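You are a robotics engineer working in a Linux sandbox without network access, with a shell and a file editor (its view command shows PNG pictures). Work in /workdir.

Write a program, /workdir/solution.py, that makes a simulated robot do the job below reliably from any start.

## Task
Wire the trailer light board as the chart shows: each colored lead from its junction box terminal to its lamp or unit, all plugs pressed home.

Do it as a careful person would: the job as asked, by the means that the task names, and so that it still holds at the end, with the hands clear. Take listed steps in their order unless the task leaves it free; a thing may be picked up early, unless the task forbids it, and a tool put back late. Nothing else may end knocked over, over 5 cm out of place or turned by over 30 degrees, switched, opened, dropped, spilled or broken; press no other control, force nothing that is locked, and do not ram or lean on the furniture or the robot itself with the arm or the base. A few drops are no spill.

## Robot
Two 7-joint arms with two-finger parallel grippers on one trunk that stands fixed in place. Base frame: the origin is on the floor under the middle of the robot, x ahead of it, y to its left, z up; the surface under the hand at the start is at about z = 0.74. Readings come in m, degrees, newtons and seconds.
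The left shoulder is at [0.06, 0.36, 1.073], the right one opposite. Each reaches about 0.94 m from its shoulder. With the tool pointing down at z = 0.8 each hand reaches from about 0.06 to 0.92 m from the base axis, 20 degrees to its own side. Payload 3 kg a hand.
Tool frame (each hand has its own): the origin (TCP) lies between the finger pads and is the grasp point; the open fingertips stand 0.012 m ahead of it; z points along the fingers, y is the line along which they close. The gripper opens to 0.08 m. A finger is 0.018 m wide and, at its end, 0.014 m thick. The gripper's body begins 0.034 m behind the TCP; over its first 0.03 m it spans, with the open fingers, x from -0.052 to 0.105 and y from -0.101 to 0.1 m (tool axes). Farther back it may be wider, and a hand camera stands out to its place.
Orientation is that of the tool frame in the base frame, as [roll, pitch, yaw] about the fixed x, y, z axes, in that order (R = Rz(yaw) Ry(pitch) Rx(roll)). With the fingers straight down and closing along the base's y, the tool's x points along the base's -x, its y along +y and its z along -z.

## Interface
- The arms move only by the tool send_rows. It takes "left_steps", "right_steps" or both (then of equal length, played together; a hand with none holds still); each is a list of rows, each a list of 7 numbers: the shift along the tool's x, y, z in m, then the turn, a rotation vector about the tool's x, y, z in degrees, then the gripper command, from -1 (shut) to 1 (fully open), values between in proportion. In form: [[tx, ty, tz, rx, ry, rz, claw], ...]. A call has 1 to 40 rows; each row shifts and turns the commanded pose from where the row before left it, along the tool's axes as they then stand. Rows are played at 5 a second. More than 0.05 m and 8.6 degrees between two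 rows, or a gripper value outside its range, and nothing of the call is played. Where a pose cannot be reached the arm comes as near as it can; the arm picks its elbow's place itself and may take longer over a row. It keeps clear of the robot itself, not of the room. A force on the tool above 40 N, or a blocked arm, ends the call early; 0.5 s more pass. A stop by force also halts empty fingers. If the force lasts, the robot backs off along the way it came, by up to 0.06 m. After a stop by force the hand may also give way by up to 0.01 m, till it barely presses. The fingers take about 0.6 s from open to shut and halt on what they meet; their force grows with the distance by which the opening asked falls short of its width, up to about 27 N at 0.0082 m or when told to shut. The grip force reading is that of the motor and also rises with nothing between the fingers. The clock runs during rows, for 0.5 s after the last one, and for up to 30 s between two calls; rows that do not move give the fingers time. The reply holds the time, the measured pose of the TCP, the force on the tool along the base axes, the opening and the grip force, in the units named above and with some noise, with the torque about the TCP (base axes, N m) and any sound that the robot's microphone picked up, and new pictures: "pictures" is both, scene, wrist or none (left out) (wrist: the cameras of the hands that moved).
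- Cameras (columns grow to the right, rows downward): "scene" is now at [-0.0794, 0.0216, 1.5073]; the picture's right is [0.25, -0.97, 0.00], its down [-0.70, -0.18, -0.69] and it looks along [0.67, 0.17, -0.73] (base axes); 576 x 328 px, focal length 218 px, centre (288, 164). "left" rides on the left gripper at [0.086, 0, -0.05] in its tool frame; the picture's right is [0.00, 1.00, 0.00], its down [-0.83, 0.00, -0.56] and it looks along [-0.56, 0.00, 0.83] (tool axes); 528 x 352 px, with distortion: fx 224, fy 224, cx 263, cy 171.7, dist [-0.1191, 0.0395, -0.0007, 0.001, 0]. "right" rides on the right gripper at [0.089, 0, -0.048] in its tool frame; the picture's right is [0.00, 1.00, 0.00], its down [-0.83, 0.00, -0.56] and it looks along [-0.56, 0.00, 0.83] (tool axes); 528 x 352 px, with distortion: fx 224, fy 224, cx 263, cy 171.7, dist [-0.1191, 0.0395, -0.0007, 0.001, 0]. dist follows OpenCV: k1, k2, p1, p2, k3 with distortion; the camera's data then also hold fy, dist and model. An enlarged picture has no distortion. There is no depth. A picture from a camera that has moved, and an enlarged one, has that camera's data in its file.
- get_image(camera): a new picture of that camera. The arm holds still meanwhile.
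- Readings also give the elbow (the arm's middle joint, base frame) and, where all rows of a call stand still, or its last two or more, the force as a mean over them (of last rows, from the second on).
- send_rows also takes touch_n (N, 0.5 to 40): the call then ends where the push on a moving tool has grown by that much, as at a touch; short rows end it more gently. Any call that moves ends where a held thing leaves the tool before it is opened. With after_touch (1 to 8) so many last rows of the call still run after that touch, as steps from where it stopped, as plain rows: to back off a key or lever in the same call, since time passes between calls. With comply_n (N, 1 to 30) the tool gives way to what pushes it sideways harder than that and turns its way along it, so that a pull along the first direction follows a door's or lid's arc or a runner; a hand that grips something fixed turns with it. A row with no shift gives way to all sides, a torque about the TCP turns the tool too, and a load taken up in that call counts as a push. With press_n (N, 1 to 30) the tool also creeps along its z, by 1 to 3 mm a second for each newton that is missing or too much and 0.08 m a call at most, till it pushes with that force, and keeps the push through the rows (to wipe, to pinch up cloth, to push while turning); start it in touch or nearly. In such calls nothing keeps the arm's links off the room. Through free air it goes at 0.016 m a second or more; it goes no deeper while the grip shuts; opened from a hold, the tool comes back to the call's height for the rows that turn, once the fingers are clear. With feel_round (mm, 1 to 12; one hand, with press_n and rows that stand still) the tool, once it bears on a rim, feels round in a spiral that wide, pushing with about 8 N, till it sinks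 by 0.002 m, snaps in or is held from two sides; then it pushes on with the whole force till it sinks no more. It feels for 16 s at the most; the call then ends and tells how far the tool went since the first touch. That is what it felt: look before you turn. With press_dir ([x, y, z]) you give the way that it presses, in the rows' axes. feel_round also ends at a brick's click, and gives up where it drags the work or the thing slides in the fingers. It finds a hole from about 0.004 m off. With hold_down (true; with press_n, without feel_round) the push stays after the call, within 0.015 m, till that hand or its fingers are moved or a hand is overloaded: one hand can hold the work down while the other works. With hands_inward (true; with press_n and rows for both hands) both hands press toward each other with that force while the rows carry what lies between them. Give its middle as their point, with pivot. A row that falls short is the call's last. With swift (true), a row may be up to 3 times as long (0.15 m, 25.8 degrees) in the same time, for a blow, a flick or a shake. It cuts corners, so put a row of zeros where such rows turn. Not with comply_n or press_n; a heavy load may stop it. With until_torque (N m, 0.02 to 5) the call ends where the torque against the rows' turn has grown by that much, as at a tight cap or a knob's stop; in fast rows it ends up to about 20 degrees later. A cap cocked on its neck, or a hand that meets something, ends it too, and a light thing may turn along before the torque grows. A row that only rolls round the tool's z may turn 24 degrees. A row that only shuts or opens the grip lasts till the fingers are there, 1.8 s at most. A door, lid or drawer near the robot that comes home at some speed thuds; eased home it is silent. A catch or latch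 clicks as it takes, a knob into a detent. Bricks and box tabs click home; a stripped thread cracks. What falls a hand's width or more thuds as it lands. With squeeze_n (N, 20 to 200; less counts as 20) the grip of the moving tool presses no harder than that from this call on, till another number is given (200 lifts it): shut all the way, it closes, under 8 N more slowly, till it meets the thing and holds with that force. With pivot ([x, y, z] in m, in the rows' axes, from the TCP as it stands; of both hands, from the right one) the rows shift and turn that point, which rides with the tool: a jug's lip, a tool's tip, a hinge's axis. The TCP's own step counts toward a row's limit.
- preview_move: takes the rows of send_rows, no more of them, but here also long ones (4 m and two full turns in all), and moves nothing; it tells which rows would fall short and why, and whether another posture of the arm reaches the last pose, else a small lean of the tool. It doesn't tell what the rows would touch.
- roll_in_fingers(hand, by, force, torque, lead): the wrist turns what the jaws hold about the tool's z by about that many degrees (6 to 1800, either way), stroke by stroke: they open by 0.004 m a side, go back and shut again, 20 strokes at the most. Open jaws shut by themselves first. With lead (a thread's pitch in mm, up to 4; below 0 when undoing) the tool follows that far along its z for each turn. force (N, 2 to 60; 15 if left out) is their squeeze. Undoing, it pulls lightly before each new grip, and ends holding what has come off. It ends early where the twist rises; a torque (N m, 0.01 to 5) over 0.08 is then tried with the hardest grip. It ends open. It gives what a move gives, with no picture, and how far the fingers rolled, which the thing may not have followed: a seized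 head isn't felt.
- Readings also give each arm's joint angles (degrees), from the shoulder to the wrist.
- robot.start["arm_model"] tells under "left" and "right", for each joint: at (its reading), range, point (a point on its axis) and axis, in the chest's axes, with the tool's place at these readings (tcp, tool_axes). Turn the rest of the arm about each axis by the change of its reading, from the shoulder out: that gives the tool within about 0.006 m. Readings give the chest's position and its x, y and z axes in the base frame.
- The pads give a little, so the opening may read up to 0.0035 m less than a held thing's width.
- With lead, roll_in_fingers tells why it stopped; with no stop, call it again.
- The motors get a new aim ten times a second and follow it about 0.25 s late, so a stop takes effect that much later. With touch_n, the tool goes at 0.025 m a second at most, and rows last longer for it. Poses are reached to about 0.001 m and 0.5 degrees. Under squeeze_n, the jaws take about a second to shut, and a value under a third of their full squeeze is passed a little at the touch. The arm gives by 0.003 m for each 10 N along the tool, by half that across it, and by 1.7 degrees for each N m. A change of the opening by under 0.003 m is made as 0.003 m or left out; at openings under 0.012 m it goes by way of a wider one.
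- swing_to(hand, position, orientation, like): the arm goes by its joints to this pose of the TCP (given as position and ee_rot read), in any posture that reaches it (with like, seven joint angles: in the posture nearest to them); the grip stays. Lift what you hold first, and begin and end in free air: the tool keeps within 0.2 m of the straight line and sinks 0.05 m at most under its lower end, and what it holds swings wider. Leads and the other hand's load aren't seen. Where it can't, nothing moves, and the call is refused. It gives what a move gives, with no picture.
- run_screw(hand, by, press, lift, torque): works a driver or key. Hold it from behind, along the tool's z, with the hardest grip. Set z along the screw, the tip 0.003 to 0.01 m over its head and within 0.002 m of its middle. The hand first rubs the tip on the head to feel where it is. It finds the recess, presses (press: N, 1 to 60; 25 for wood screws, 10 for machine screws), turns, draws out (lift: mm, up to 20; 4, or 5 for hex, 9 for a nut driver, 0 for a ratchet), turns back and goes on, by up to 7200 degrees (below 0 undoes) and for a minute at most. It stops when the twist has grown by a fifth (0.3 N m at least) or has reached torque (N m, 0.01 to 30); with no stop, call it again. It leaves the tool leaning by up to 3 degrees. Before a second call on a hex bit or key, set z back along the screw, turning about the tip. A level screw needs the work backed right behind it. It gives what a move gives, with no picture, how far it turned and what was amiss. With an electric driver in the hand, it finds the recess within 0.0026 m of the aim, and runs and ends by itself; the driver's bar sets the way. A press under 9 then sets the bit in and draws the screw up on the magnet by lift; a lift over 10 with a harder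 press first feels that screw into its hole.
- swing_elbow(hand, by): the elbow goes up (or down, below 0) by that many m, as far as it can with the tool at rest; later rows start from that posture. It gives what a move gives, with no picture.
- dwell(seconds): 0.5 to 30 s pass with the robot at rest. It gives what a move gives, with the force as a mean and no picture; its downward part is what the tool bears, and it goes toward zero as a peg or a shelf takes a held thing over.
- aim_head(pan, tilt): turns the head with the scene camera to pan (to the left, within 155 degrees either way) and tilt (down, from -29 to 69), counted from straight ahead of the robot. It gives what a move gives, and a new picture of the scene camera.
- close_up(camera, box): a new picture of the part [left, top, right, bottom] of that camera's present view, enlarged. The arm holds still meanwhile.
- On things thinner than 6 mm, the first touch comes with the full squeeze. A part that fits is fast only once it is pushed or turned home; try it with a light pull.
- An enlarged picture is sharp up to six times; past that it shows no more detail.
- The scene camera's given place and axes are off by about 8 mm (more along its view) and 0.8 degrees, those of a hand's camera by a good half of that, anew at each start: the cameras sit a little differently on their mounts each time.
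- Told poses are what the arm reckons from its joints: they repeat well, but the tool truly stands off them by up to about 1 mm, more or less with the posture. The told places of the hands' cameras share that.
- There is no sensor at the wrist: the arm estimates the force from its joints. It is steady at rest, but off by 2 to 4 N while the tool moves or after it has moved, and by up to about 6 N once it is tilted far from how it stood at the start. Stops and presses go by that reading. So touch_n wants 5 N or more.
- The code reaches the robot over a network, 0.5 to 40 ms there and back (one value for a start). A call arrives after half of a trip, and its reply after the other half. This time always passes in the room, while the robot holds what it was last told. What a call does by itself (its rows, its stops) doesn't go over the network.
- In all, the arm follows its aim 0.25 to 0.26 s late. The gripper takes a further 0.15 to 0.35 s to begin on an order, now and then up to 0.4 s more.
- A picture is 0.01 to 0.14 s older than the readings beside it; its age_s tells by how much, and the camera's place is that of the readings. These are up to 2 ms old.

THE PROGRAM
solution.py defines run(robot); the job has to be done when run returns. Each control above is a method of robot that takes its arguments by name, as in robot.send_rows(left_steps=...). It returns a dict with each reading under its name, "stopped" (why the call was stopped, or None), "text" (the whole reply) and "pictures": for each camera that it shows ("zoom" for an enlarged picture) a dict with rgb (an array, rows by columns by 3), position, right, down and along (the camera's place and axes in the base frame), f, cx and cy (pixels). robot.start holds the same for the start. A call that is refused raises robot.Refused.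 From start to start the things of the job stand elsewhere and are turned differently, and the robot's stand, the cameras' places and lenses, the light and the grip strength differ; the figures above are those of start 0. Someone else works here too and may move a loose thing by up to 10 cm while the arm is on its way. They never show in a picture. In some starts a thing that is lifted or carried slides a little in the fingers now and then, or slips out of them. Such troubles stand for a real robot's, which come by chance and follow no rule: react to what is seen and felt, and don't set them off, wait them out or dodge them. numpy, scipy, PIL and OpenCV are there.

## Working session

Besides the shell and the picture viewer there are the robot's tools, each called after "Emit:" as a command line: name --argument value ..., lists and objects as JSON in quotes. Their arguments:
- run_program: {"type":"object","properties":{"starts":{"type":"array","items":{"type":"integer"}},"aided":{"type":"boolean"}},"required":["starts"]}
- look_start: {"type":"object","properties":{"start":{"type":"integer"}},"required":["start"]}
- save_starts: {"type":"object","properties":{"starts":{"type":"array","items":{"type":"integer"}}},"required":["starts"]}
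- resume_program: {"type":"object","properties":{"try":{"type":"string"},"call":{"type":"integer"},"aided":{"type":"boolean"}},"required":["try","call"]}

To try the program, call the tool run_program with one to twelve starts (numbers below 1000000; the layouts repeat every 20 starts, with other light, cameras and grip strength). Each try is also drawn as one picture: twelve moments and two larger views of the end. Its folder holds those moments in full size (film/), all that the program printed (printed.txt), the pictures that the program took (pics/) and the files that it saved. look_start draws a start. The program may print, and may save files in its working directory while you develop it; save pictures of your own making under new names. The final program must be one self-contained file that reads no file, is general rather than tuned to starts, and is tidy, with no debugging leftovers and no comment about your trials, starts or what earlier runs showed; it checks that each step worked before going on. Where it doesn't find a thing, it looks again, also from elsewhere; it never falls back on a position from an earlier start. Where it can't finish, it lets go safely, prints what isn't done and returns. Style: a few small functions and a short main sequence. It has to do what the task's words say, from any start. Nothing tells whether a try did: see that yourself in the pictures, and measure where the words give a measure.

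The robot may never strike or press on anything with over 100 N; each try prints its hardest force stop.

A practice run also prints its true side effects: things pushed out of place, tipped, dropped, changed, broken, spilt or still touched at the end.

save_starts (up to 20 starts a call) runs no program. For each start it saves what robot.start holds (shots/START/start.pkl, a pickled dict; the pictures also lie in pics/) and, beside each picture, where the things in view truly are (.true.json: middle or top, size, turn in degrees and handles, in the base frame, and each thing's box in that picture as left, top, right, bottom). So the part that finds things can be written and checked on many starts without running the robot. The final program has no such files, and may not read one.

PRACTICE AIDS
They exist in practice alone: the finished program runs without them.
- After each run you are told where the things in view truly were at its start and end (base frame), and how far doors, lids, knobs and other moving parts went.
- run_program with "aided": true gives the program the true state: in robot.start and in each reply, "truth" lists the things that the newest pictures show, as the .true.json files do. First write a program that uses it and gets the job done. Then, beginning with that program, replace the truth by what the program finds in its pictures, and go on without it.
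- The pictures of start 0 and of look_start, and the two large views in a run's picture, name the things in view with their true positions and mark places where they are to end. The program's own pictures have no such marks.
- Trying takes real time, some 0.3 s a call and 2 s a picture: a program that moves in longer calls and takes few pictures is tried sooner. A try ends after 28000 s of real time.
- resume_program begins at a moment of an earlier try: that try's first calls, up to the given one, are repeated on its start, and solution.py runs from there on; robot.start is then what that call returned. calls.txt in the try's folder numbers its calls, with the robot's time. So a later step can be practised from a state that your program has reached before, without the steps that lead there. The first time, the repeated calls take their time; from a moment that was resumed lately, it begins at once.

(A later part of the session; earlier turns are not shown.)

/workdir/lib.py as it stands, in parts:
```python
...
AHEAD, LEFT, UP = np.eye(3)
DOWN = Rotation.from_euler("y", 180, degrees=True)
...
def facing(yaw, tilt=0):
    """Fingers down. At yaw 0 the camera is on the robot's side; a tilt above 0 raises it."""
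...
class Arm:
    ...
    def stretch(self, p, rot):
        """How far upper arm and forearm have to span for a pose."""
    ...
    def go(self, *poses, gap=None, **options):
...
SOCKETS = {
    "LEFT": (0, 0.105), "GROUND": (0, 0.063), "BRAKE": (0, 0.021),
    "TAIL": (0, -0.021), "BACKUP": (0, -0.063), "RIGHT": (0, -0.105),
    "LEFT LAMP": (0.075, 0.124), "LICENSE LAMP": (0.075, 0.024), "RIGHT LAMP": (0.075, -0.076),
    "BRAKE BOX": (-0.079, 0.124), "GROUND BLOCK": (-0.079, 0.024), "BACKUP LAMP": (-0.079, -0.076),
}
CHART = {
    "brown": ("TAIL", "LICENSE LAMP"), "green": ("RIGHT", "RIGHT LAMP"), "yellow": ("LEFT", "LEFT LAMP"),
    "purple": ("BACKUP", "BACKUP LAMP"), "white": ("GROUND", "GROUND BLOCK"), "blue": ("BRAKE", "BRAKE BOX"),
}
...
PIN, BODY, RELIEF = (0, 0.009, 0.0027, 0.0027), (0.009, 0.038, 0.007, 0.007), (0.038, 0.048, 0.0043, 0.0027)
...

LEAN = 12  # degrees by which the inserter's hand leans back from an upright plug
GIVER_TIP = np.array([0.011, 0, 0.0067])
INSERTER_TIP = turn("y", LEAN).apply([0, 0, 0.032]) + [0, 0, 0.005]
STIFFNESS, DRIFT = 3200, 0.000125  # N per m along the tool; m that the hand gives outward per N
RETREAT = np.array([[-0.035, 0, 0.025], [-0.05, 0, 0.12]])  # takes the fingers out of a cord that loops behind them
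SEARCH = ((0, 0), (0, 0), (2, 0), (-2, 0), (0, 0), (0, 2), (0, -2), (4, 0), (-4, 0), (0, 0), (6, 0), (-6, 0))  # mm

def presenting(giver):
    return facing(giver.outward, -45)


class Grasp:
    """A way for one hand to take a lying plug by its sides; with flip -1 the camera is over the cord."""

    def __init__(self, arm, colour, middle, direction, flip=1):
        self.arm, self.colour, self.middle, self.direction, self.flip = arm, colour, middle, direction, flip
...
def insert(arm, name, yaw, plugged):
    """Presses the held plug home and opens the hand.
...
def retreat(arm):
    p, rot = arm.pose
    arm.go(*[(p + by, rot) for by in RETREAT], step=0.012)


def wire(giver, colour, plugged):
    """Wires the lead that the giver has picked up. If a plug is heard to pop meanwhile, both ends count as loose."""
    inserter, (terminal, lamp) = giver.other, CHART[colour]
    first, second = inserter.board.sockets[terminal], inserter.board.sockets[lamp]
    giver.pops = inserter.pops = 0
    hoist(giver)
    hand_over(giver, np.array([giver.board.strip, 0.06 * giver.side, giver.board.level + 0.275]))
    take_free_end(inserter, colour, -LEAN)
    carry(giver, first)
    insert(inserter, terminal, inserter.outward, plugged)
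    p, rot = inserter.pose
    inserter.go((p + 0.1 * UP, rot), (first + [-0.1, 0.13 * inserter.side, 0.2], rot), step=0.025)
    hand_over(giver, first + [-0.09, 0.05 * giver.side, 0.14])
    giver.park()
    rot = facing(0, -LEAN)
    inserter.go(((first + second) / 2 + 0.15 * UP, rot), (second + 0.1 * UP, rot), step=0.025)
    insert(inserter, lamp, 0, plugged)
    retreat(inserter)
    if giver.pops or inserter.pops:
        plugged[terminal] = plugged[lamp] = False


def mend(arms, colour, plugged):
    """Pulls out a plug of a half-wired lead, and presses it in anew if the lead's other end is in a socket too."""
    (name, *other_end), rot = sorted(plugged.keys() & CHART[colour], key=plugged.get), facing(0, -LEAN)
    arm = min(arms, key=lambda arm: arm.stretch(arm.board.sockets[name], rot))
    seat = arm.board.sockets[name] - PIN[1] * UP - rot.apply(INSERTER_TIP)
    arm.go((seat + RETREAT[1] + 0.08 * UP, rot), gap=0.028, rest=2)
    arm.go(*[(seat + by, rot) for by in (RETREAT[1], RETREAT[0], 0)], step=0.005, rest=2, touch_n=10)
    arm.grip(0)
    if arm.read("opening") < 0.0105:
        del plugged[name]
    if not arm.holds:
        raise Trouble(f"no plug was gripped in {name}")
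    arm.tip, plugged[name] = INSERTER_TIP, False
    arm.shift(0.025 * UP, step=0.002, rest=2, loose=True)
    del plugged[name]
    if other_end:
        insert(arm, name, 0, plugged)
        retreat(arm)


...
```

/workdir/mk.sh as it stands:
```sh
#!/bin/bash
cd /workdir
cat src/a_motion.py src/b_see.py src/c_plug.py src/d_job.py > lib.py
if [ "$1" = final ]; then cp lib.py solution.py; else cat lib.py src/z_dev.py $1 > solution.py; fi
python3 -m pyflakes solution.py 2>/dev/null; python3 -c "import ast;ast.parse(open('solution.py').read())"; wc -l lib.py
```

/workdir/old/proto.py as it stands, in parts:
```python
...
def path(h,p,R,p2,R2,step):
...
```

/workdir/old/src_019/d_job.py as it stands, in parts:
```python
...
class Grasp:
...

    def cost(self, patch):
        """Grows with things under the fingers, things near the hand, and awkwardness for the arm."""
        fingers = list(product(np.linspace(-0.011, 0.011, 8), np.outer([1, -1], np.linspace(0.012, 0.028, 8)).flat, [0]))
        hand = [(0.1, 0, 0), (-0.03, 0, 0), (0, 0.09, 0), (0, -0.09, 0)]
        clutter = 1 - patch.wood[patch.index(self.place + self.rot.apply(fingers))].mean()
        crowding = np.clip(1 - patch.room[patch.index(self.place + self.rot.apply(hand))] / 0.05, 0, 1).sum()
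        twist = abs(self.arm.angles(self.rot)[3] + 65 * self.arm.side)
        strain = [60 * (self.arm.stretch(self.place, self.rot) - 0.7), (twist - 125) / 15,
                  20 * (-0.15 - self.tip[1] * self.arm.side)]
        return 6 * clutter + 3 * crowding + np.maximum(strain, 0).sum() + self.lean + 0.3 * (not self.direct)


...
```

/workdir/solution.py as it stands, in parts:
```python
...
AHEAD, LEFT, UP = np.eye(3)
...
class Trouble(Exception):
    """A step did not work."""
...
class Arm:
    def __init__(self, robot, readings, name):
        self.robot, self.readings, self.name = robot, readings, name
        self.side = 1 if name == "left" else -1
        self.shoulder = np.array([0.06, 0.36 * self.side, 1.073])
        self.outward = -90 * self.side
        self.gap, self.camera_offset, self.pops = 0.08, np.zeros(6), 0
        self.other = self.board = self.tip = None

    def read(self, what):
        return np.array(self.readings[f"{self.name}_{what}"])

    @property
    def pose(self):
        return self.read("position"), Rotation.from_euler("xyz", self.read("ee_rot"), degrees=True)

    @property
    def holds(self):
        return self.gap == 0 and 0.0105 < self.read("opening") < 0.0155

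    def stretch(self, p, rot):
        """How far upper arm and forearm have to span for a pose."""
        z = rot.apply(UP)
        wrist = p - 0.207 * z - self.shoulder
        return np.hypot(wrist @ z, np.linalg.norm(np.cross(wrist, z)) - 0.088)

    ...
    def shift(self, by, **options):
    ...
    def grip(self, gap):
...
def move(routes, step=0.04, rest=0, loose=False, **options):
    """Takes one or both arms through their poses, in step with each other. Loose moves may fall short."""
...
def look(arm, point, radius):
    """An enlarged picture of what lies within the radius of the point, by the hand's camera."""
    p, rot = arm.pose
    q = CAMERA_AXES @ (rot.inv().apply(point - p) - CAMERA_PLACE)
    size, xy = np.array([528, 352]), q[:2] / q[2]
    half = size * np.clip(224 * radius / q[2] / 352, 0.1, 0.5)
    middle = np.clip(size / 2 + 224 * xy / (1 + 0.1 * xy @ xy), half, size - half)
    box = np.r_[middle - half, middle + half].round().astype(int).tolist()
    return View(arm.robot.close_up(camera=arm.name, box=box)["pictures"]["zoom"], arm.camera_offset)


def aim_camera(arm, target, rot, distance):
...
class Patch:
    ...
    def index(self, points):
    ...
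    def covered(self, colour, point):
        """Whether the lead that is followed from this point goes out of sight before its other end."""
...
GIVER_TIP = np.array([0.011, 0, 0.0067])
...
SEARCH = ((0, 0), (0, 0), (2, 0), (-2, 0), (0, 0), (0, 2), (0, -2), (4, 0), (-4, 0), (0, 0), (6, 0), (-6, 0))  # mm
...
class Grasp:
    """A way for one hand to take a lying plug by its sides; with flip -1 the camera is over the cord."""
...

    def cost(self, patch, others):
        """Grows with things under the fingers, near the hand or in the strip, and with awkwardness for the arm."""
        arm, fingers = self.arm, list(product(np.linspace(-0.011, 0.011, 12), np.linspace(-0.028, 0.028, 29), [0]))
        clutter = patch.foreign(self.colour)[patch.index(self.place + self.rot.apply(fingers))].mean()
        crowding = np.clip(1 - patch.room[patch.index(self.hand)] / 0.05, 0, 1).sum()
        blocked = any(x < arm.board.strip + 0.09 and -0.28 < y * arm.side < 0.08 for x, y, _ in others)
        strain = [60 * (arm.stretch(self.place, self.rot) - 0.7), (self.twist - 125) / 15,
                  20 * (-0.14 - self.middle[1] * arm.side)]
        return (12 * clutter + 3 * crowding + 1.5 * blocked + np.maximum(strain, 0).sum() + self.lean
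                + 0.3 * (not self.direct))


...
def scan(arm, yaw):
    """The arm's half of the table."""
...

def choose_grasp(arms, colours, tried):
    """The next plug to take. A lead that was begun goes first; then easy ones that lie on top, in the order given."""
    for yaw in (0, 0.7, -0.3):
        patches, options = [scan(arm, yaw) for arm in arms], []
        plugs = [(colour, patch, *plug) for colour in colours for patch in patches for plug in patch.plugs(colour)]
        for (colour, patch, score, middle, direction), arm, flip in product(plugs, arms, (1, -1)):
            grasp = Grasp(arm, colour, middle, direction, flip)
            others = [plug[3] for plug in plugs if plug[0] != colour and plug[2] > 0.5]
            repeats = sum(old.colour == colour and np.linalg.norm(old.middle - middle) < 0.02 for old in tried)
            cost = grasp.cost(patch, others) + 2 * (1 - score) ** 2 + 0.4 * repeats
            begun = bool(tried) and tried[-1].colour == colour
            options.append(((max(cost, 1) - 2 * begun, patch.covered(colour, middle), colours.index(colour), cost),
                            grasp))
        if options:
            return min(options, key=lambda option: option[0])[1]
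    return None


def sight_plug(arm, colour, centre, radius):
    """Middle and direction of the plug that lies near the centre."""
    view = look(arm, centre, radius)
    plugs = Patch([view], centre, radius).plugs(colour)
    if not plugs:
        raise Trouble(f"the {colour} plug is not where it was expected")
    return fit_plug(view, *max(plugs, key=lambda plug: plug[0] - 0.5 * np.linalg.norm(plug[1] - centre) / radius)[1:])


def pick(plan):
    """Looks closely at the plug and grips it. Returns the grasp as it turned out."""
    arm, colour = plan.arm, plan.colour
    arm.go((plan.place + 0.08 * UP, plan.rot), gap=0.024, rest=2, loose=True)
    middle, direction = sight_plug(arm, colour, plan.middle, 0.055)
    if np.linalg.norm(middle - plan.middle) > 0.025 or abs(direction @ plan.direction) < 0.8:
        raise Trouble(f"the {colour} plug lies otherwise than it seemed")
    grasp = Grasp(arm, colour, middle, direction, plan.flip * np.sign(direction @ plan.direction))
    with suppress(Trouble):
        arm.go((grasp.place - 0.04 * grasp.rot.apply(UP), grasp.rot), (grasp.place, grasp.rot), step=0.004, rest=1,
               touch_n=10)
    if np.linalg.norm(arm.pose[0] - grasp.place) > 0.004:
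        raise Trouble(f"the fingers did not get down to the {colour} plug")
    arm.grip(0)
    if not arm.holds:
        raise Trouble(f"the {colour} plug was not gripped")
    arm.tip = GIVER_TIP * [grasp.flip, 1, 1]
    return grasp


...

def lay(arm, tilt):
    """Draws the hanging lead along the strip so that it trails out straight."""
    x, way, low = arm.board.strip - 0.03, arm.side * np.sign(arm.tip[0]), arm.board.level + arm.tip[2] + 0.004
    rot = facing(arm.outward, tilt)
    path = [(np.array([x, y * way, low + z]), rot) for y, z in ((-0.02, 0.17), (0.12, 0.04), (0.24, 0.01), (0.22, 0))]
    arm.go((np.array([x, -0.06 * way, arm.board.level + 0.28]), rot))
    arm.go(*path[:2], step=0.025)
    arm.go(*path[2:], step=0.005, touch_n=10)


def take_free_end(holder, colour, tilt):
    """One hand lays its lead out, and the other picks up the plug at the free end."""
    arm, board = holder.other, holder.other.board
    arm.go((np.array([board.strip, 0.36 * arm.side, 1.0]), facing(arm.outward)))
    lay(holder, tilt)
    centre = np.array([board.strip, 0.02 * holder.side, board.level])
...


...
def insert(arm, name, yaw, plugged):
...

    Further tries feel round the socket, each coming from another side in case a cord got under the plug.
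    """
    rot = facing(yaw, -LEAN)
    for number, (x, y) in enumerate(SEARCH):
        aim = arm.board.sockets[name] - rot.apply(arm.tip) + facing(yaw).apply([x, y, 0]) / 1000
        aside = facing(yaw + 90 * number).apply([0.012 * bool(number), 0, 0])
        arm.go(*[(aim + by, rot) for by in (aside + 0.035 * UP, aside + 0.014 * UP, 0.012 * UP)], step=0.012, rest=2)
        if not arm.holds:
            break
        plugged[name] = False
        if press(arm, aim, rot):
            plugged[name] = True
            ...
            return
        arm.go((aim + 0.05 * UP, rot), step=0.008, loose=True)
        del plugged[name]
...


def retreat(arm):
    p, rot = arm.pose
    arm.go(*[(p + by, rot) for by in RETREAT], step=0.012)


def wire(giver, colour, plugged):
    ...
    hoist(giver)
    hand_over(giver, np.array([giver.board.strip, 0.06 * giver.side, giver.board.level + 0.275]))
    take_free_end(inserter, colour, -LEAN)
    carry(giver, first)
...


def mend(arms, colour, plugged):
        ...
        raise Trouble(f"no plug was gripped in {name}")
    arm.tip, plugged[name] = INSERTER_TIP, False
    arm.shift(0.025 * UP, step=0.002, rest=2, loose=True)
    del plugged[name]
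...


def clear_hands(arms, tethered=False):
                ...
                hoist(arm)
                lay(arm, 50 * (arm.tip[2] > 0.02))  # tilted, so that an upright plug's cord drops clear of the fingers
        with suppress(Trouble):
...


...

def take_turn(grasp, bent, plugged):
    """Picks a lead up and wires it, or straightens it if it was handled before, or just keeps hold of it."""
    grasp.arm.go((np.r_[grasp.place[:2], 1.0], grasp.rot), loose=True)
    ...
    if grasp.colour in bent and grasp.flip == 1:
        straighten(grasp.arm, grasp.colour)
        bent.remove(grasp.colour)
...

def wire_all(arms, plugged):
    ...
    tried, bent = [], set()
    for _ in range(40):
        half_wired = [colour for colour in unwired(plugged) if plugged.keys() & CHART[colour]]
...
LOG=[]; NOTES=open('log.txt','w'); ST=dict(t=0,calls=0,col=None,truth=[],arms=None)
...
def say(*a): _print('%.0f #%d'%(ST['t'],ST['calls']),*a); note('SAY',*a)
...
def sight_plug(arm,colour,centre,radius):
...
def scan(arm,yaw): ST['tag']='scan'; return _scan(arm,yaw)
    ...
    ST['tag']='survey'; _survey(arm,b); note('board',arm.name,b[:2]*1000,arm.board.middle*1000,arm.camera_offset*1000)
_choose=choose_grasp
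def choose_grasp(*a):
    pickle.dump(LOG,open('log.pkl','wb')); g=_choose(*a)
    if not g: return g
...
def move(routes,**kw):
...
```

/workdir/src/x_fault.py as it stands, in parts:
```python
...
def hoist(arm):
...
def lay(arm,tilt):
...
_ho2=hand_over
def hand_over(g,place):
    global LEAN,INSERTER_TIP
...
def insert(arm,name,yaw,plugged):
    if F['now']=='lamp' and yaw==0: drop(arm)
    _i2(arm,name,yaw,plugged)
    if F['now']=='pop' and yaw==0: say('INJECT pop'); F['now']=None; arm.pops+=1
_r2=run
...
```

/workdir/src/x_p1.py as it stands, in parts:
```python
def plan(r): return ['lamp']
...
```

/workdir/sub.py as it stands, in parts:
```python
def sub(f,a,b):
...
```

View /workdir/view/a.png

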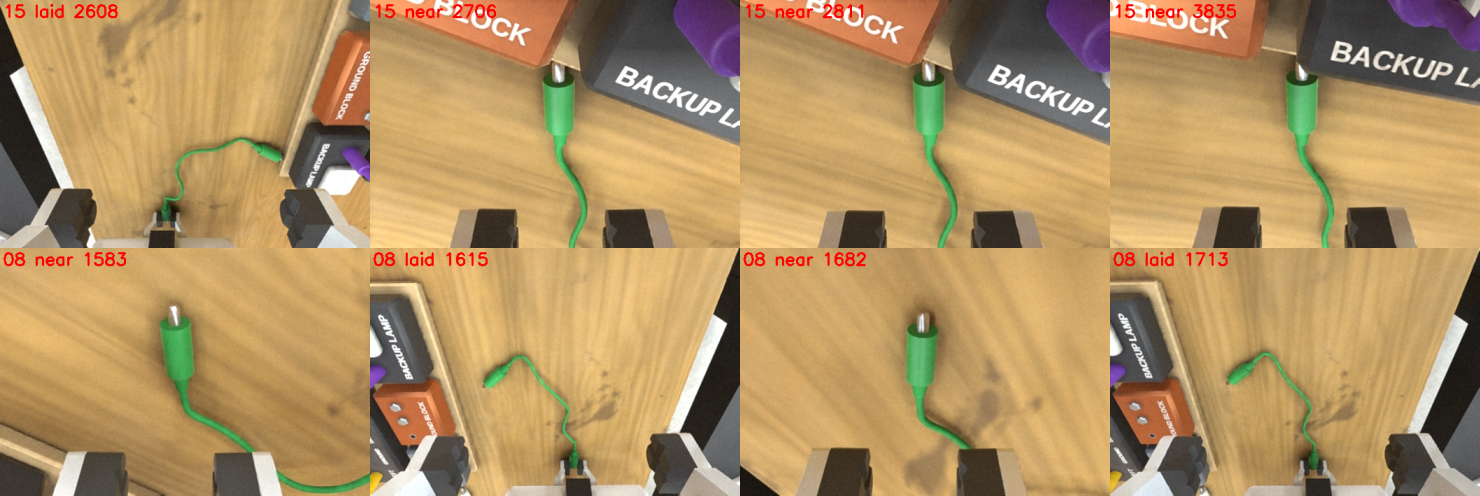

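```bash
cd /workdir; cat sub.py; cat > /tmp/e1.py <<'E'
from sub import *
# A: hand angle at lamps
sub(D,'''def presenting(giver):
    return facing(giver.outward, -45)
''','''def presenting(giver):
    return facing(giver.outward, -45)


def lamp_yaw(arm, name):
    """The hand bends a cord away from its camera. At this yaw that keeps the loop off the terminals."""
    return NEAR[0] * arm.outward if SOCKETS[name][0] < 0 else 0
''')
sub(D,'''LEAN = 12 ''','''NEAR = [2]
LEAN = 12 ''')
sub(D,'''RETREAT = np.array([[-0.035, 0, 0.025], [-0.05, 0, 0.12]])  # takes the fingers out of a cord that loops behind them''',
'''RETREAT = np.array([[0.03, 0, -0.032], [0.024, 0, -0.128]])  # in tool axes; takes the fingers out of a cord's loop''')
sub(D,'''    arm.go(*[(p + by, rot) for by in RETREAT], step=0.012)''','''    arm.go(*[(p + by, rot) for by in rot.apply(RETREAT)], step=0.012)''')
sub(D,'''    rot = facing(0, -LEAN)
    inserter.go(((first + second) / 2 + 0.15 * UP, rot), (second + 0.1 * UP, rot), step=0.025)
    insert(inserter, lamp, 0, plugged)
''','''    rot = facing(lamp_yaw(inserter, lamp), -LEAN)
    inserter.go(((first + second) / 2 + 0.15 * UP, rot), (second + 0.1 * UP, rot), step=0.025)
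    insert(inserter, lamp, plugged)
''')
sub(D,'insert(inserter, terminal, inserter.outward, plugged)','insert(inserter, terminal, plugged)')
sub(D,'''    (name, *other_end), rot = sorted(plugged.keys() & CHART[colour], key=plugged.get), facing(0, -LEAN)
    arm = min(arms, key=lambda arm: arm.stretch(arm.board.sockets[name], rot))
    seat = arm.board.sockets[name] - PIN[1] * UP - rot.apply(INSERTER_TIP)
    arm.go((seat + RETREAT[1] + 0.08 * UP, rot), gap=0.028, rest=2)
    arm.go(*[(seat + by, rot) for by in (RETREAT[1], RETREAT[0], 0)], step=0.005, rest=2, touch_n=10)
''','''    name, *other_end = sorted(plugged.keys() & CHART[colour], key=plugged.get)
    arm = min(arms, key=lambda arm: arm.stretch(arm.board.sockets[name], DOWN))
    rot = facing(lamp_yaw(arm, name), -LEAN)
    seat, (beside, above) = arm.board.sockets[name] - PIN[1] * UP - rot.apply(INSERTER_TIP), rot.apply(RETREAT)
    arm.go((seat + above + 0.08 * UP, rot), gap=0.028, rest=2)
    arm.go(*[(seat + by, rot) for by in (above, beside, 0)], step=0.005, rest=2, touch_n=10)
''')
sub(D,'insert(arm, name, 0, plugged)','insert(arm, name, plugged)')
E
python3 - <<'E'
import sys; sys.path.insert(0,'/workdir')
from lib import *
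print(facing(0,-12).inv().apply(RETREAT))
E
grep -n "2714\|2711\|2712\|2713" runs/023_start1015/log.txt | cut -c1-330; grep -n "stopped in" runs/023_start1015/log.txt | cut -c1-200 | head -20;  grep -n "stopped in" runs/023_start50007/log.txt | cut -c1-200
```

```text
def sub(f,a,b):
    s=open(f).read(); assert s.count(a)==1,(f,a,s.count(a)); open(f,'w').write(s.replace(a,b))
A,B,C,D,Z='src/a_motion.py','src/b_see.py','src/c_plug.py','src/d_job.py','src/z_dev.py'
[[ 0.02903737  0.         -0.0317306 ]
 [ 0.02395798  0.         -0.1277733 ]]
305:2711 #1546   ! send_rows stopped in row 19 (left hand): the force on the tool changed by as much as was asked; the commanded pose now lies on the row's line, as far along as the tool got ["stopped in row 19 (left hand): the force on the tool changed by as much as was asked; the commanded pose now lies on the row's line, as f
306:2711 #1546   ! short left [ 0.2  0.5 22.3] [ 21.   38.2  18.5 114.1 -22.7  30.8 -99.9]
307:2711 #1546   TROUBLE in pick the fingers did not get down to the green plug
308:2711 #1546   TROUBLE in take_free_end the fingers did not get down to the green plug
309:2711 #1546   TROUBLE in straighten the fingers did not get down to the green plug
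310:2711 #1546 SAY the fingers did not get down to the green plug
311:2711 #1546 clear_hands 
312:2714 #1548   ! send_rows stopped in row 4 (left hand): the force on the tool passed its limit at 55 N (the readings are from after the stop); the commanded pose is now the measured one ['stopped in row 4 (left hand): the force on the tool passed its limit at 55 N (the readings are from after the stop); the commanded pose is 
313:2714 #1548   ! short left [-44.4 -19.4 -99.2] [  20.    38.7   19.7  112.7  -22.5   34.2 -102.8]
145:1316 #717   ! send_rows stopped in row 18 (left hand): the force on the tool changed by as much as was asked; the commanded pose now lies on the row's line, as far along as the tool got ["stopped 
195:1779 #998   ! send_rows stopped in row 24 (right hand): the force on the tool changed by as much as was asked; the commanded pose now lies on the row's line, as far along as the tool got ["stopped
243:2203 #1250   ! send_rows stopped in row 20 (right hand): the force on the tool changed by as much as was asked; the commanded pose now lies on the row's line, as far along as the tool got ["stoppe
305:2711 #1546   ! send_rows stopped in row 19 (left hand): the force on the tool changed by as much as was asked; the commanded pose now lies on the row's line, as far along as the tool got ["stopped
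312:2714 #1548   ! send_rows stopped in row 4 (left hand): the force on the tool passed its limit at 55 N (the readings are from after the stop); the commanded pose is now the measured one ['stopped i
327:2815 #1595   ! send_rows stopped in row 13 (left hand): the force on the tool changed by as much as was asked; the commanded pose now lies on the row's line, as far along as the tool got ["stopped
347:2920 #1644   ! send_rows stopped in row 12 (left hand): the force on the tool changed by as much as was asked; the commanded pose now lies on the row's line, as far along as the tool got ["stopped
367:3024 #1693   ! send_rows stopped in row 13 (left hand): the force on the tool changed by as much as was asked; the commanded pose now lies on the row's line, as far along as the tool got ["stopped
387:3129 #1742   ! send_rows stopped in row 19 (left hand): the force on the tool changed by as much as was asked; the commanded pose now lies on the row's line, as far along as the tool got ["stopped
394:3132 #1744   ! send_rows stopped in row 4 (left hand): the force on the tool passed its limit at 64 N (the readings are from after the stop); the commanded pose is now the measured one ['stopped i
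410:3234 #1791   ! send_rows stopped in row 21 (left hand): the force on the tool changed by as much as was asked; the commanded pose now lies on the row's line, as far along as the tool got ["stopped
417:3237 #1793   ! send_rows stopped in row 4 (left hand): the force on the tool passed its limit at 49 N (the readings are from after the stop); the commanded pose is now the measured one ['stopped i
432:3339 #1840   ! send_rows stopped in row 17 (left hand): the force on the tool changed by as much as was asked; the commanded pose now lies on the row's line, as far along as the tool got ["stopped
439:3342 #1842   ! send_rows stopped in row 4 (left hand): the force on the tool passed its limit at 57 N (the readings are from after the stop); the commanded pose is now the measured one ['stopped i
454:3445 #1889   ! send_rows stopped in row 13 (left hand): the force on the tool changed by as much as was asked; the commanded pose now lies on the row's line, as far along as the tool got ["stopped
474:3552 #1938   ! send_rows stopped in row 20 (left hand): the force on the tool changed by as much as was asked; the commanded pose now lies on the row's line, as far along as the tool got ["stopped
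481:3554 #1940   ! send_rows stopped in row 4 (left hand): the force on the tool passed its limit at 42 N (the readings are from after the stop); the commanded pose is now the measured one ['stopped i
496:3660 #1987   ! send_rows stopped in row 22 (left hand): the force on the tool changed by as much as was asked; the commanded pose now lies on the row's line, as far along as the tool got ["stopped
503:3663 #1989   ! send_rows stopped in row 4 (left hand): the force on the tool passed its limit at 48 N (the readings are from after the stop); the commanded pose is now the measured one ['stopped i
518:3766 #2036   ! send_rows stopped in row 22 (left hand): the force on the tool changed by as much as was asked; the commanded pose now lies on the row's line, as far along as the tool got ["stopped
134:1382 #686   ! send_rows stopped in row 29 (left hand): the force on the tool passed its limit at 40 N (the readings are from after the stop); the commanded pose is now the measured one ['stopped i
136:1382 #686   TROUBLE in lay a move was stopped: stopped in row 29 (left hand): the force on the tool passed its limit at 40 N (the readings are from after the stop); the commanded pose is now the m
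162:1657 #827   ! send_rows stopped in row 22 (left hand): the force on the tool changed by as much as was asked; the commanded pose now lies on the row's line, as far along as the tool got ["stopped 
171:1716 #859   ! send_rows stopped in row 21 (left hand): the force on the tool changed by as much as was asked; the commanded pose now lies on the row's line, as far along as the tool got ["stopped 
201:1990 #1002   ! send_rows stopped in row 22 (left hand): the force on the tool changed by as much as was asked; the commanded pose now lies on the row's line, as far along as the tool got ["stopped
218:2118 #1071   ! send_rows stopped in row 22 (left hand): the force on the tool changed by as much as was asked; the commanded pose now lies on the row's line, as far along as the tool got ["stopped
241:2327 #1177   ! send_rows stopped in row 22 (left hand): the force on the tool changed by as much as was asked; the commanded pose now lies on the row's line, as far along as the tool got ["stopped
257:2455 #1246   ! send_rows stopped in row 23 (left hand): the force on the tool changed by as much as was asked; the commanded pose now lies on the row's line, as far along as the tool got ["stopped
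329:3050 #1562   ! send_rows stopped in row 22 (left hand): the force on the tool changed by as much as was asked; the commanded pose now lies on the row's line, as far along as the tool got ["stopped
371:3396 #1739   ! send_rows stopped in row 25 (right hand): the force on the tool changed by as much as was asked; the commanded pose now lies on the row's line, as far along as the tool got ["stoppe
```

```bash
cd /workdir; sed -n 128,140p runs/023_start50007/log.txt | cut -c1-420; sed -n 326,332p runs/023_start50007/log.txt | cut -c1-250; grep -h "! force" runs/019*/log.txt runs/023*/log.txt | awk '{print}' | head -40; grep -n "686\|685" runs/023_start50007/calls.txt | head -5 | cut -c1-300
```

```text
1342 #675 ===== white left [-191.  332.  -35.] flip 1 lean 0 relay
1354 #676 pick 
1356 #678   seen near [464.8 411.3 746.5] dir 93 
1363 #680 clear_hands 
1365 #682 hoist 
1370 #683 lay 
1382 #686   ! send_rows stopped in row 29 (left hand): the force on the tool passed its limit at 40 N (the readings are from after the stop); the commanded pose is now the measured one ['stopped in row 29 (left hand): the force on the tool passed its limit at 40 N (the readings are from after the stop); the commanded pose is now the measured one']
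1382 #686   ! short left [ 0.6 10.8  5. ] [ 13.7  16.7   0.9 162.4 -33.5   1.2 -42.1]
1382 #686   TROUBLE in lay a move was stopped: stopped in row 29 (left hand): the force on the tool passed its limit at 40 N (the readings are from after the stop); the commanded pose is now the measured one
1405 #698 inspect: hidden set()
1415 #712 ===== white left [-283.3 -122.6  -33.2] flip -1 lean 0 relay
1429 #713 pick 
1432 #715   seen near [368.9 -41.5 748.3] dir -92 
3043 #1559   seen laid [429.7 -57.6 746.5] dir 99 
3043 #1559 pick 
3045 #1561   seen near [430.  -56.9 746.5] dir 98 
3050 #1562   ! send_rows stopped in row 22 (left hand): the force on the tool changed by as much as was asked; the commanded pose now lies on the row's line, as far along as the tool got ["stopped in row 22 (left hand): the force on the tool changed 
3052 #1563 carry 
3058 #1564 insert right BACKUP
3060 #1566   held: tip-nominal [-0.1 -0.   0.8]  open 12.6 grip 42.9
398 #224   ! force left [ -1.2   3.1 -10.8] [ 614.6   65.  1003. ]
1086 #630   ! force left [ 4.1  3.8 11.3] [686.4 202.1 785.2]
1087 #631   ! force left [-5.8  3.3  6.6] [687.7 200.7 784.9]
1132 #663   ! force left [-1.1  0.5 11.5] [690.4 210.  784.4]
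1262 #760   ! force left [0.6 0.6 9.9] [691.1 211.4 784.4]
1348 #825   ! force left [-0.5  0.7 10.9] [692.1 210.6 784.7]
1392 #858   ! force left [-0.2 -0.6 10.2] [691.4 211.1 784.5]
1437 #891   ! force left [ 1.   1.1 11.9] [692.4 210.9 784.6]
1481 #924   ! force left [-0.2  0.2 10.8] [691.9 210.2 784.2]
1611 #1021   ! force left [-0.9  0.1 10.8] [692.5 210.3 784.8]
1701 #1087   ! force left [-2.3 -1.3  9.9] [695.1 218.4 784. ]
1743 #1120   ! force left [-0.1  0.5  9.6] [695.2 218.5 784.3]
1785 #1153   ! force left [-1.5  0.  10.4] [695.3 218.  784.2]
1826 #1186   ! force left [-0.9  1.4 11.8] [694.9 217.2 783.8]
1869 #1220   ! force left [ 1.6  9.6 25.6] [697.8 221.5 764.6]
1871 #1221   ! force left [ 0.8  9.8 29. ] [697.1 221.4 766. ]
1873 #1222   ! force left [ 1.5  9.9 24.8] [697.2 221.2 764.5]
1918 #1254   ! force left [7.9 2.6 5.6] [696.7 221.5 755. ]
1919 #1255   ! force left [8.5 3.7 5.2] [696.8 221.4 755.3]
1923 #1256   ! force left [ 22.   -7.1 -25.1] [ 398.6  219.4 1030.3]
1972 #1291   ! force left [ 19.3   4.7 -24.3] [ 404.8  119.2 1033. ]
1973 #1292   ! force left [ 13.    4.6 -19.7] [ 406.   113.7 1023.5]
1974 #1293   ! force left [ 15.2   5.4 -17.3] [ 406.7  113.2 1023.7]
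1974 #1294   ! force left [ 15.    5.  -17.8] [ 406.5  112.9 1023.8]
2021 #1327   ! force left [ 18.    5.6 -21.3] [ 405.    99.1 1035.1]
1536 #874   ! force left [ 0.9 -2.8 -8.9] [564.6 -75.6 920.9]
2047 #1037   ! force left [-6.   0.9 10.2] [367.7 219.5 753.4]
2611 #1321   ! force left [-8.  -4.  -2.2] [560.1  31.6 935.6]
2612 #1322   ! force left [-8.3 -6.5  5.5] [559.3  29.4 938.3]
2612 #1322   ! force right [ 7.1  3.1 -7. ] [565.7   9.8 920. ]
685:685 1376.1 s send_rows
686:686 1382.4 s send_rows
847:847 1686.4 s send_rows
1369:1369 2686.9 s send_rows
1685:1685 3269.1 s send_rows
```

```bash
cd /workdir; cat > /tmp/e1.py <<'E'
from sub import *
sub(D,'''def presenting(giver):
    return facing(giver.outward, -45)
''','''def presenting(giver):
    return facing(giver.outward, -45)


def lamp_yaw(arm, name):
    """The hand bends a cord away from its camera. At this yaw that keeps the loop off the terminals."""
    return NEAR[0] * arm.outward if SOCKETS[name][0] < 0 else 0
''')
sub(D,'''LEAN = 12 ''','''NEAR = [2]
LEAN = 12 ''')
sub(D,'''RETREAT = np.array([[-0.035, 0, 0.025], [-0.05, 0, 0.12]])  # takes the fingers out of a cord that loops behind them''',
'''RETREAT = np.array([[0.029, 0, -0.032], [0.024, 0, -0.128]])  # in tool axes; takes the fingers out of a cord's loop''')
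sub(D,'''def retreat(arm):
    p, rot = arm.pose
    arm.go(*[(p + by, rot) for by in RETREAT], step=0.012)''','''def retreat(arm):
    """Draws the open hand back from its plug."""
    p, rot = arm.pose
    arm.go(*[(p + by, rot) for by in rot.apply(RETREAT * [arm.upright, 1, 1])], step=0.012, loose=True)''')
sub(D,'''    rot = facing(0, -LEAN)
    inserter.go(((first + second) / 2 + 0.15 * UP, rot), (second + 0.1 * UP, rot), step=0.025)
    insert(inserter, lamp, 0, plugged)
''','''    yaw = lamp_yaw(inserter, lamp)
    inserter.go(*[(p, facing(yaw, -LEAN)) for p in ((first + second) / 2 + 0.15 * UP, second + 0.1 * UP)], step=0.025)
    insert(inserter, lamp, yaw, plugged)
''')
sub(D,'''    (name, *other_end), rot = sorted(plugged.keys() & CHART[colour], key=plugged.get), facing(0, -LEAN)
    arm = min(arms, key=lambda arm: arm.stretch(arm.board.sockets[name], rot))
    seat = arm.board.sockets[name] - PIN[1] * UP - rot.apply(INSERTER_TIP)
    arm.go((seat + RETREAT[1] + 0.08 * UP, rot), gap=0.028, rest=2)
    arm.go(*[(seat + by, rot) for by in (RETREAT[1], RETREAT[0], 0)], step=0.005, rest=2, touch_n=10)
''','''    name, *other_end = sorted(plugged.keys() & CHART[colour], key=plugged.get)
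    arm = min(arms, key=lambda arm: arm.stretch(arm.board.sockets[name], DOWN))
    arm.tip, rot = INSERTER_TIP, facing(lamp_yaw(arm, name), -LEAN)
    seat, (beside, above) = arm.board.sockets[name] - PIN[1] * UP - rot.apply(arm.tip), rot.apply(RETREAT)
    arm.go((seat + above + 0.08 * UP, rot), gap=0.028, rest=2)
    arm.go(*[(seat + by, rot) for by in (above, beside, 0)], step=0.005, rest=2, touch_n=10)
''')
sub(D,'''    arm.tip, plugged[name] = INSERTER_TIP, False
''','''    plugged[name] = False
''')
sub(D,'insert(arm, name, 0, plugged)','insert(arm, name, lamp_yaw(arm, name), plugged)')
# B retries
sub(D,'''    Further tries feel round the socket, each coming from another side in case a cord got under the plug.
    """
    rot = facing(yaw, -LEAN)
    for number, (x, y) in enumerate(SEARCH):
        aim = arm.board.sockets[name] - rot.apply(arm.tip) + facing(yaw).apply([x, y, 0]) / 1000
        aside = facing(yaw + 90 * number).apply([0.012 * bool(number), 0, 0])
        arm.go(*[(aim + by, rot) for by in (aside + 0.035 * UP, aside + 0.014 * UP, 0.012 * UP)], step=0.012, rest=2)
''','''    Further tries feel round the socket. They come in from the side, in case a cord was pushed down under the plug.
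    """
    rot = facing(yaw, -LEAN)
    for number, (x, y) in enumerate(SEARCH):
        aim = arm.board.sockets[name] - rot.apply(arm.tip) + facing(yaw).apply([x, y, 0]) / 1000
        aside = 0.035 * (-1) ** number * AHEAD
        path = [aside + 0.07 * UP, aside + 0.015 * UP] if number else [0.035 * UP]
        arm.go(*[(aim + by, rot) for by in path + [0.012 * UP]], step=0.012, rest=2)
''')
sub(D,'arm.go((aim + 0.05 * UP, rot), step=0.008, loose=True)','arm.go((aim + 0.07 * UP, rot), step=0.008, loose=True)')
# C choice
sub(D,'''    def cost(self, patch, others):
        """Grows with things under the fingers, near the hand or in the strip, and with awkwardness for the arm."""''',
'''    def cost(self, patch):
        """Grows with things under the fingers or near the hand, and with awkwardness for the arm."""''')
sub(D,'''        blocked = any(x < arm.board.strip + 0.09 and -0.28 < y * arm.side < 0.08 for x, y, _ in others)
''','')
sub(D,'''        return (12 * clutter + 3 * crowding + 1.5 * blocked + np.maximum(strain, 0).sum() + self.lean
                + 0.3 * (not self.direct))
''','''        return 12 * clutter + 3 * crowding + np.maximum(strain, 0).sum() + self.lean
''')
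s=open(D).read(); i=s.index('def choose_grasp'); j=s.index('def sight_plug')
s=s[:i]+'''def choose_grasp(arms, colours, tried):
    """The next plug to take. A lead that was begun goes first. Of easy ones, those go first that are in the way of
    the work in the strip, then those that lie on top, in the order given.
    """
    work = np.array([arms[0].board.strip + 0.025, 0, arms[0].board.level])
    for yaw in (0, 0.7, -0.3):
        patches, options = [scan(arm, yaw) for arm in arms], []
        for order, colour in enumerate(colours):
            plugs = [(patch, *plug) for patch in patches for plug in patch.plugs(colour)]
            distance = min([0.22] + [np.linalg.norm(middle - work) for _, score, middle, _ in plugs if score > 0.5])
            earlier = [grasp.middle for grasp in tried if grasp.colour == colour]
            begun = bool(tried) and tried[-1].colour == colour
            for (patch, score, middle, direction), arm, flip in product(plugs, arms, (1, -1)):
                grasp = Grasp(arm, colour, middle, direction, flip)
                repeats = sum(np.linalg.norm(place - middle) < 0.02 for place in earlier)
                detour = 0 if grasp.direct else 1 + len(earlier)
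                cost = grasp.cost(patch) + 2 * (1 - score) ** 2 + 0.4 * repeats + 0.3 * detour
                rank = max(cost, 1) - 2 * begun, distance, patch.covered(colour, middle), order, cost
                options.append((rank, grasp))
        if options:
            return min(options, key=lambda option: option[0])[1]
    return None


'''+s[j:]
open(D,'w').write(s)
# D straighten
sub(D,'''    arm, colour = plan.arm, plan.colour
''','''    arm, colour = plan.arm, plan.colour
    arm.tip = GIVER_TIP
''')
sub(D,'''def lay(arm, tilt):''','''def lay(arm, rot):''')
sub(D,'''    rot = facing(arm.outward, tilt)
    path =''','''    path =''')
s=open(D).read(); i=s.index('def take_free_end'); j=s.index('def hand_over')
s=s[:i]+'''def take_free_end(holder, colour, rot, flips):
    """One hand lays its lead out, and the other picks up the plug at the free end, with one of the flips."""
    arm, board = holder.other, holder.other.board
    arm.go((np.array([board.strip, 0.36 * arm.side, 1.0]), facing(arm.outward)))
    lay(holder, rot)
    centre = np.array([board.strip, 0.02 * holder.side, board.level])
    aim_camera(arm, centre, facing(arm.outward), 0.27)
    plug = sight_plug(arm, colour, centre, 0.13)
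    for grasp in [Grasp(arm, colour, *plug, flip) for flip in flips]:
        x, y, _ = grasp.hand.T
        clear = np.min((holder.pose[0][1] - y) * holder.side) > 0.08 and x.max() < board.middle[0] - 0.09
        if clear and grasp.twist < 145 and pick(grasp).flip in flips:
            return
    raise Trouble(f"the free {colour} plug lies askew")


def straighten(arm, colour, sway):
    """Pulls the kinks out of a lead with both hands, and leaves it lying in the strip."""
    hoist(arm)
    take_free_end(arm, colour, facing(arm.outward + sway), (1, -1))
    x, low = arm.board.strip - 0.02, arm.board.level + GIVER_TIP[2] + 0.004
    hands = {hand: facing(hand.outward * (1 if hand.tip[0] > 0 else -0.8)) for hand in (arm, arm.other)}
    move({hand: [(hand.pose[0] + 0.05 * UP, hand.pose[1]), (np.array([x, 0.13 * hand.side, low + 0.05]), rot)]
          for hand, rot in hands.items()}, step=0.015)
    with suppress(Trouble):
        arm.shift(0.06 * arm.side * LEFT, step=0.0015, touch_n=6)
    move({hand: [(np.r_[hand.pose[0][:2], low] - 0.003 * hand.side * LEFT, rot)] for hand, rot in hands.items()},
         step=0.005, touch_n=10)
    for hand in hands:
        hand.grip(0.026)


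'''+s[j:]
open(D,'w').write(s)
sub(D,'take_free_end(inserter, colour, -LEAN)','take_free_end(inserter, colour, facing(inserter.outward, -LEAN), (1,))')
sub(D,'''                lay(arm, 50 * (arm.tip[2] > 0.02))  # tilted, so that an upright plug's cord drops clear of the fingers''',
'''                lay(arm, facing(arm.outward, 50 * arm.upright))  # tilted, so that the cord drops clear of the fingers''')
sub(D,'''                p, rot = arm.pose
                arm.go(*[(p + rot.apply(by), rot) for by in ([0.035, 0, -0.025], [0.05, 0, -0.1])], step=0.015, loose=True)
''','''                retreat(arm)
''')
sub(D,'''def take_turn(grasp, bent, plugged):''','''def take_turn(grasp, bent, plugged, sway):''')
sub(D,'straighten(grasp.arm, grasp.colour)','straighten(grasp.arm, grasp.colour, sway)')
sub(D,'take_turn(grasp, bent, plugged)\n','take_turn(grasp, bent, plugged, sway=(0, 30, -30)[len(tried) % 3])\n')
sub(D,'range(40)','range(28)')
sub(A,'''        self.gap, self.camera_offset, self.pops = 0.08, np.zeros(6), 0
        self.other = self.board = self.tip = None
''','''        self.gap, self.camera_offset, self.pops = 0.08, np.zeros(6), 0
        self.tip = np.zeros(3)  # of the plug that was last gripped, in tool axes
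        self.other = self.board = None
''')
sub(A,'''    def stretch(''','''    @property
    def upright(self):
        return self.tip[2] > 0.02

    def stretch(''')
# dev wrapper: time cap
sub(Z,'''_choose=choose_grasp
def choose_grasp(*a):
''','''_choose=choose_grasp; CAP=[2300]
def choose_grasp(*a):
    if ST['t']>CAP[0]: say('TIME CAP'); return None
''')
sub('src/x_fault.py',"F['now']=='lamp' and yaw==0","F['now']=='lamp' and SOCKETS[name][0]")
sub('src/x_fault.py',"F['now']=='pop' and yaw==0","F['now']=='pop' and SOCKETS[name][0]")
E
cp /tmp/e1.py e_tmp.py; python3 e_tmp.py; ./mk.sh
cat > src/x_loop.py <<'E'

# experiment: only near-row leads and green, with a lamp yaw by the board place
CAP[0]=800
_u=unwired
def unwired(p):
    left=_u(p); near=[c for c in left if c in('purple','white','blue')]
    return near or [c for c in left if c=='green']
_r2=run
def run(robot):
    import os,re
    n=int(np.sum(robot.start['pictures']['scene']['rgb'],dtype=np.int64)); NEAR[0]=(1,1.5,2)[n%3]; say('NEAR',NEAR)
    _r2(robot)
_e2=empty_sockets
def empty_sockets(arms):
    e=_e2(arms); pickle.dump(LOG,open('log.pkl','wb')); return e
E
./mk.sh src/x_loop.py; python3 -m pyflakes solution.py; ls runs/023_start1015 | head; ls shots | head -30
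```

```text
755 lib.py
755 lib.py
calls.txt
film
film.png
log.pkl
log.txt
pics
printed.txt
solution.py
0
1
10
11
12
13
14
15
16
17
18
19
2
3
4
5
6
7
8
9
python3.13: No module named pyflakes
```

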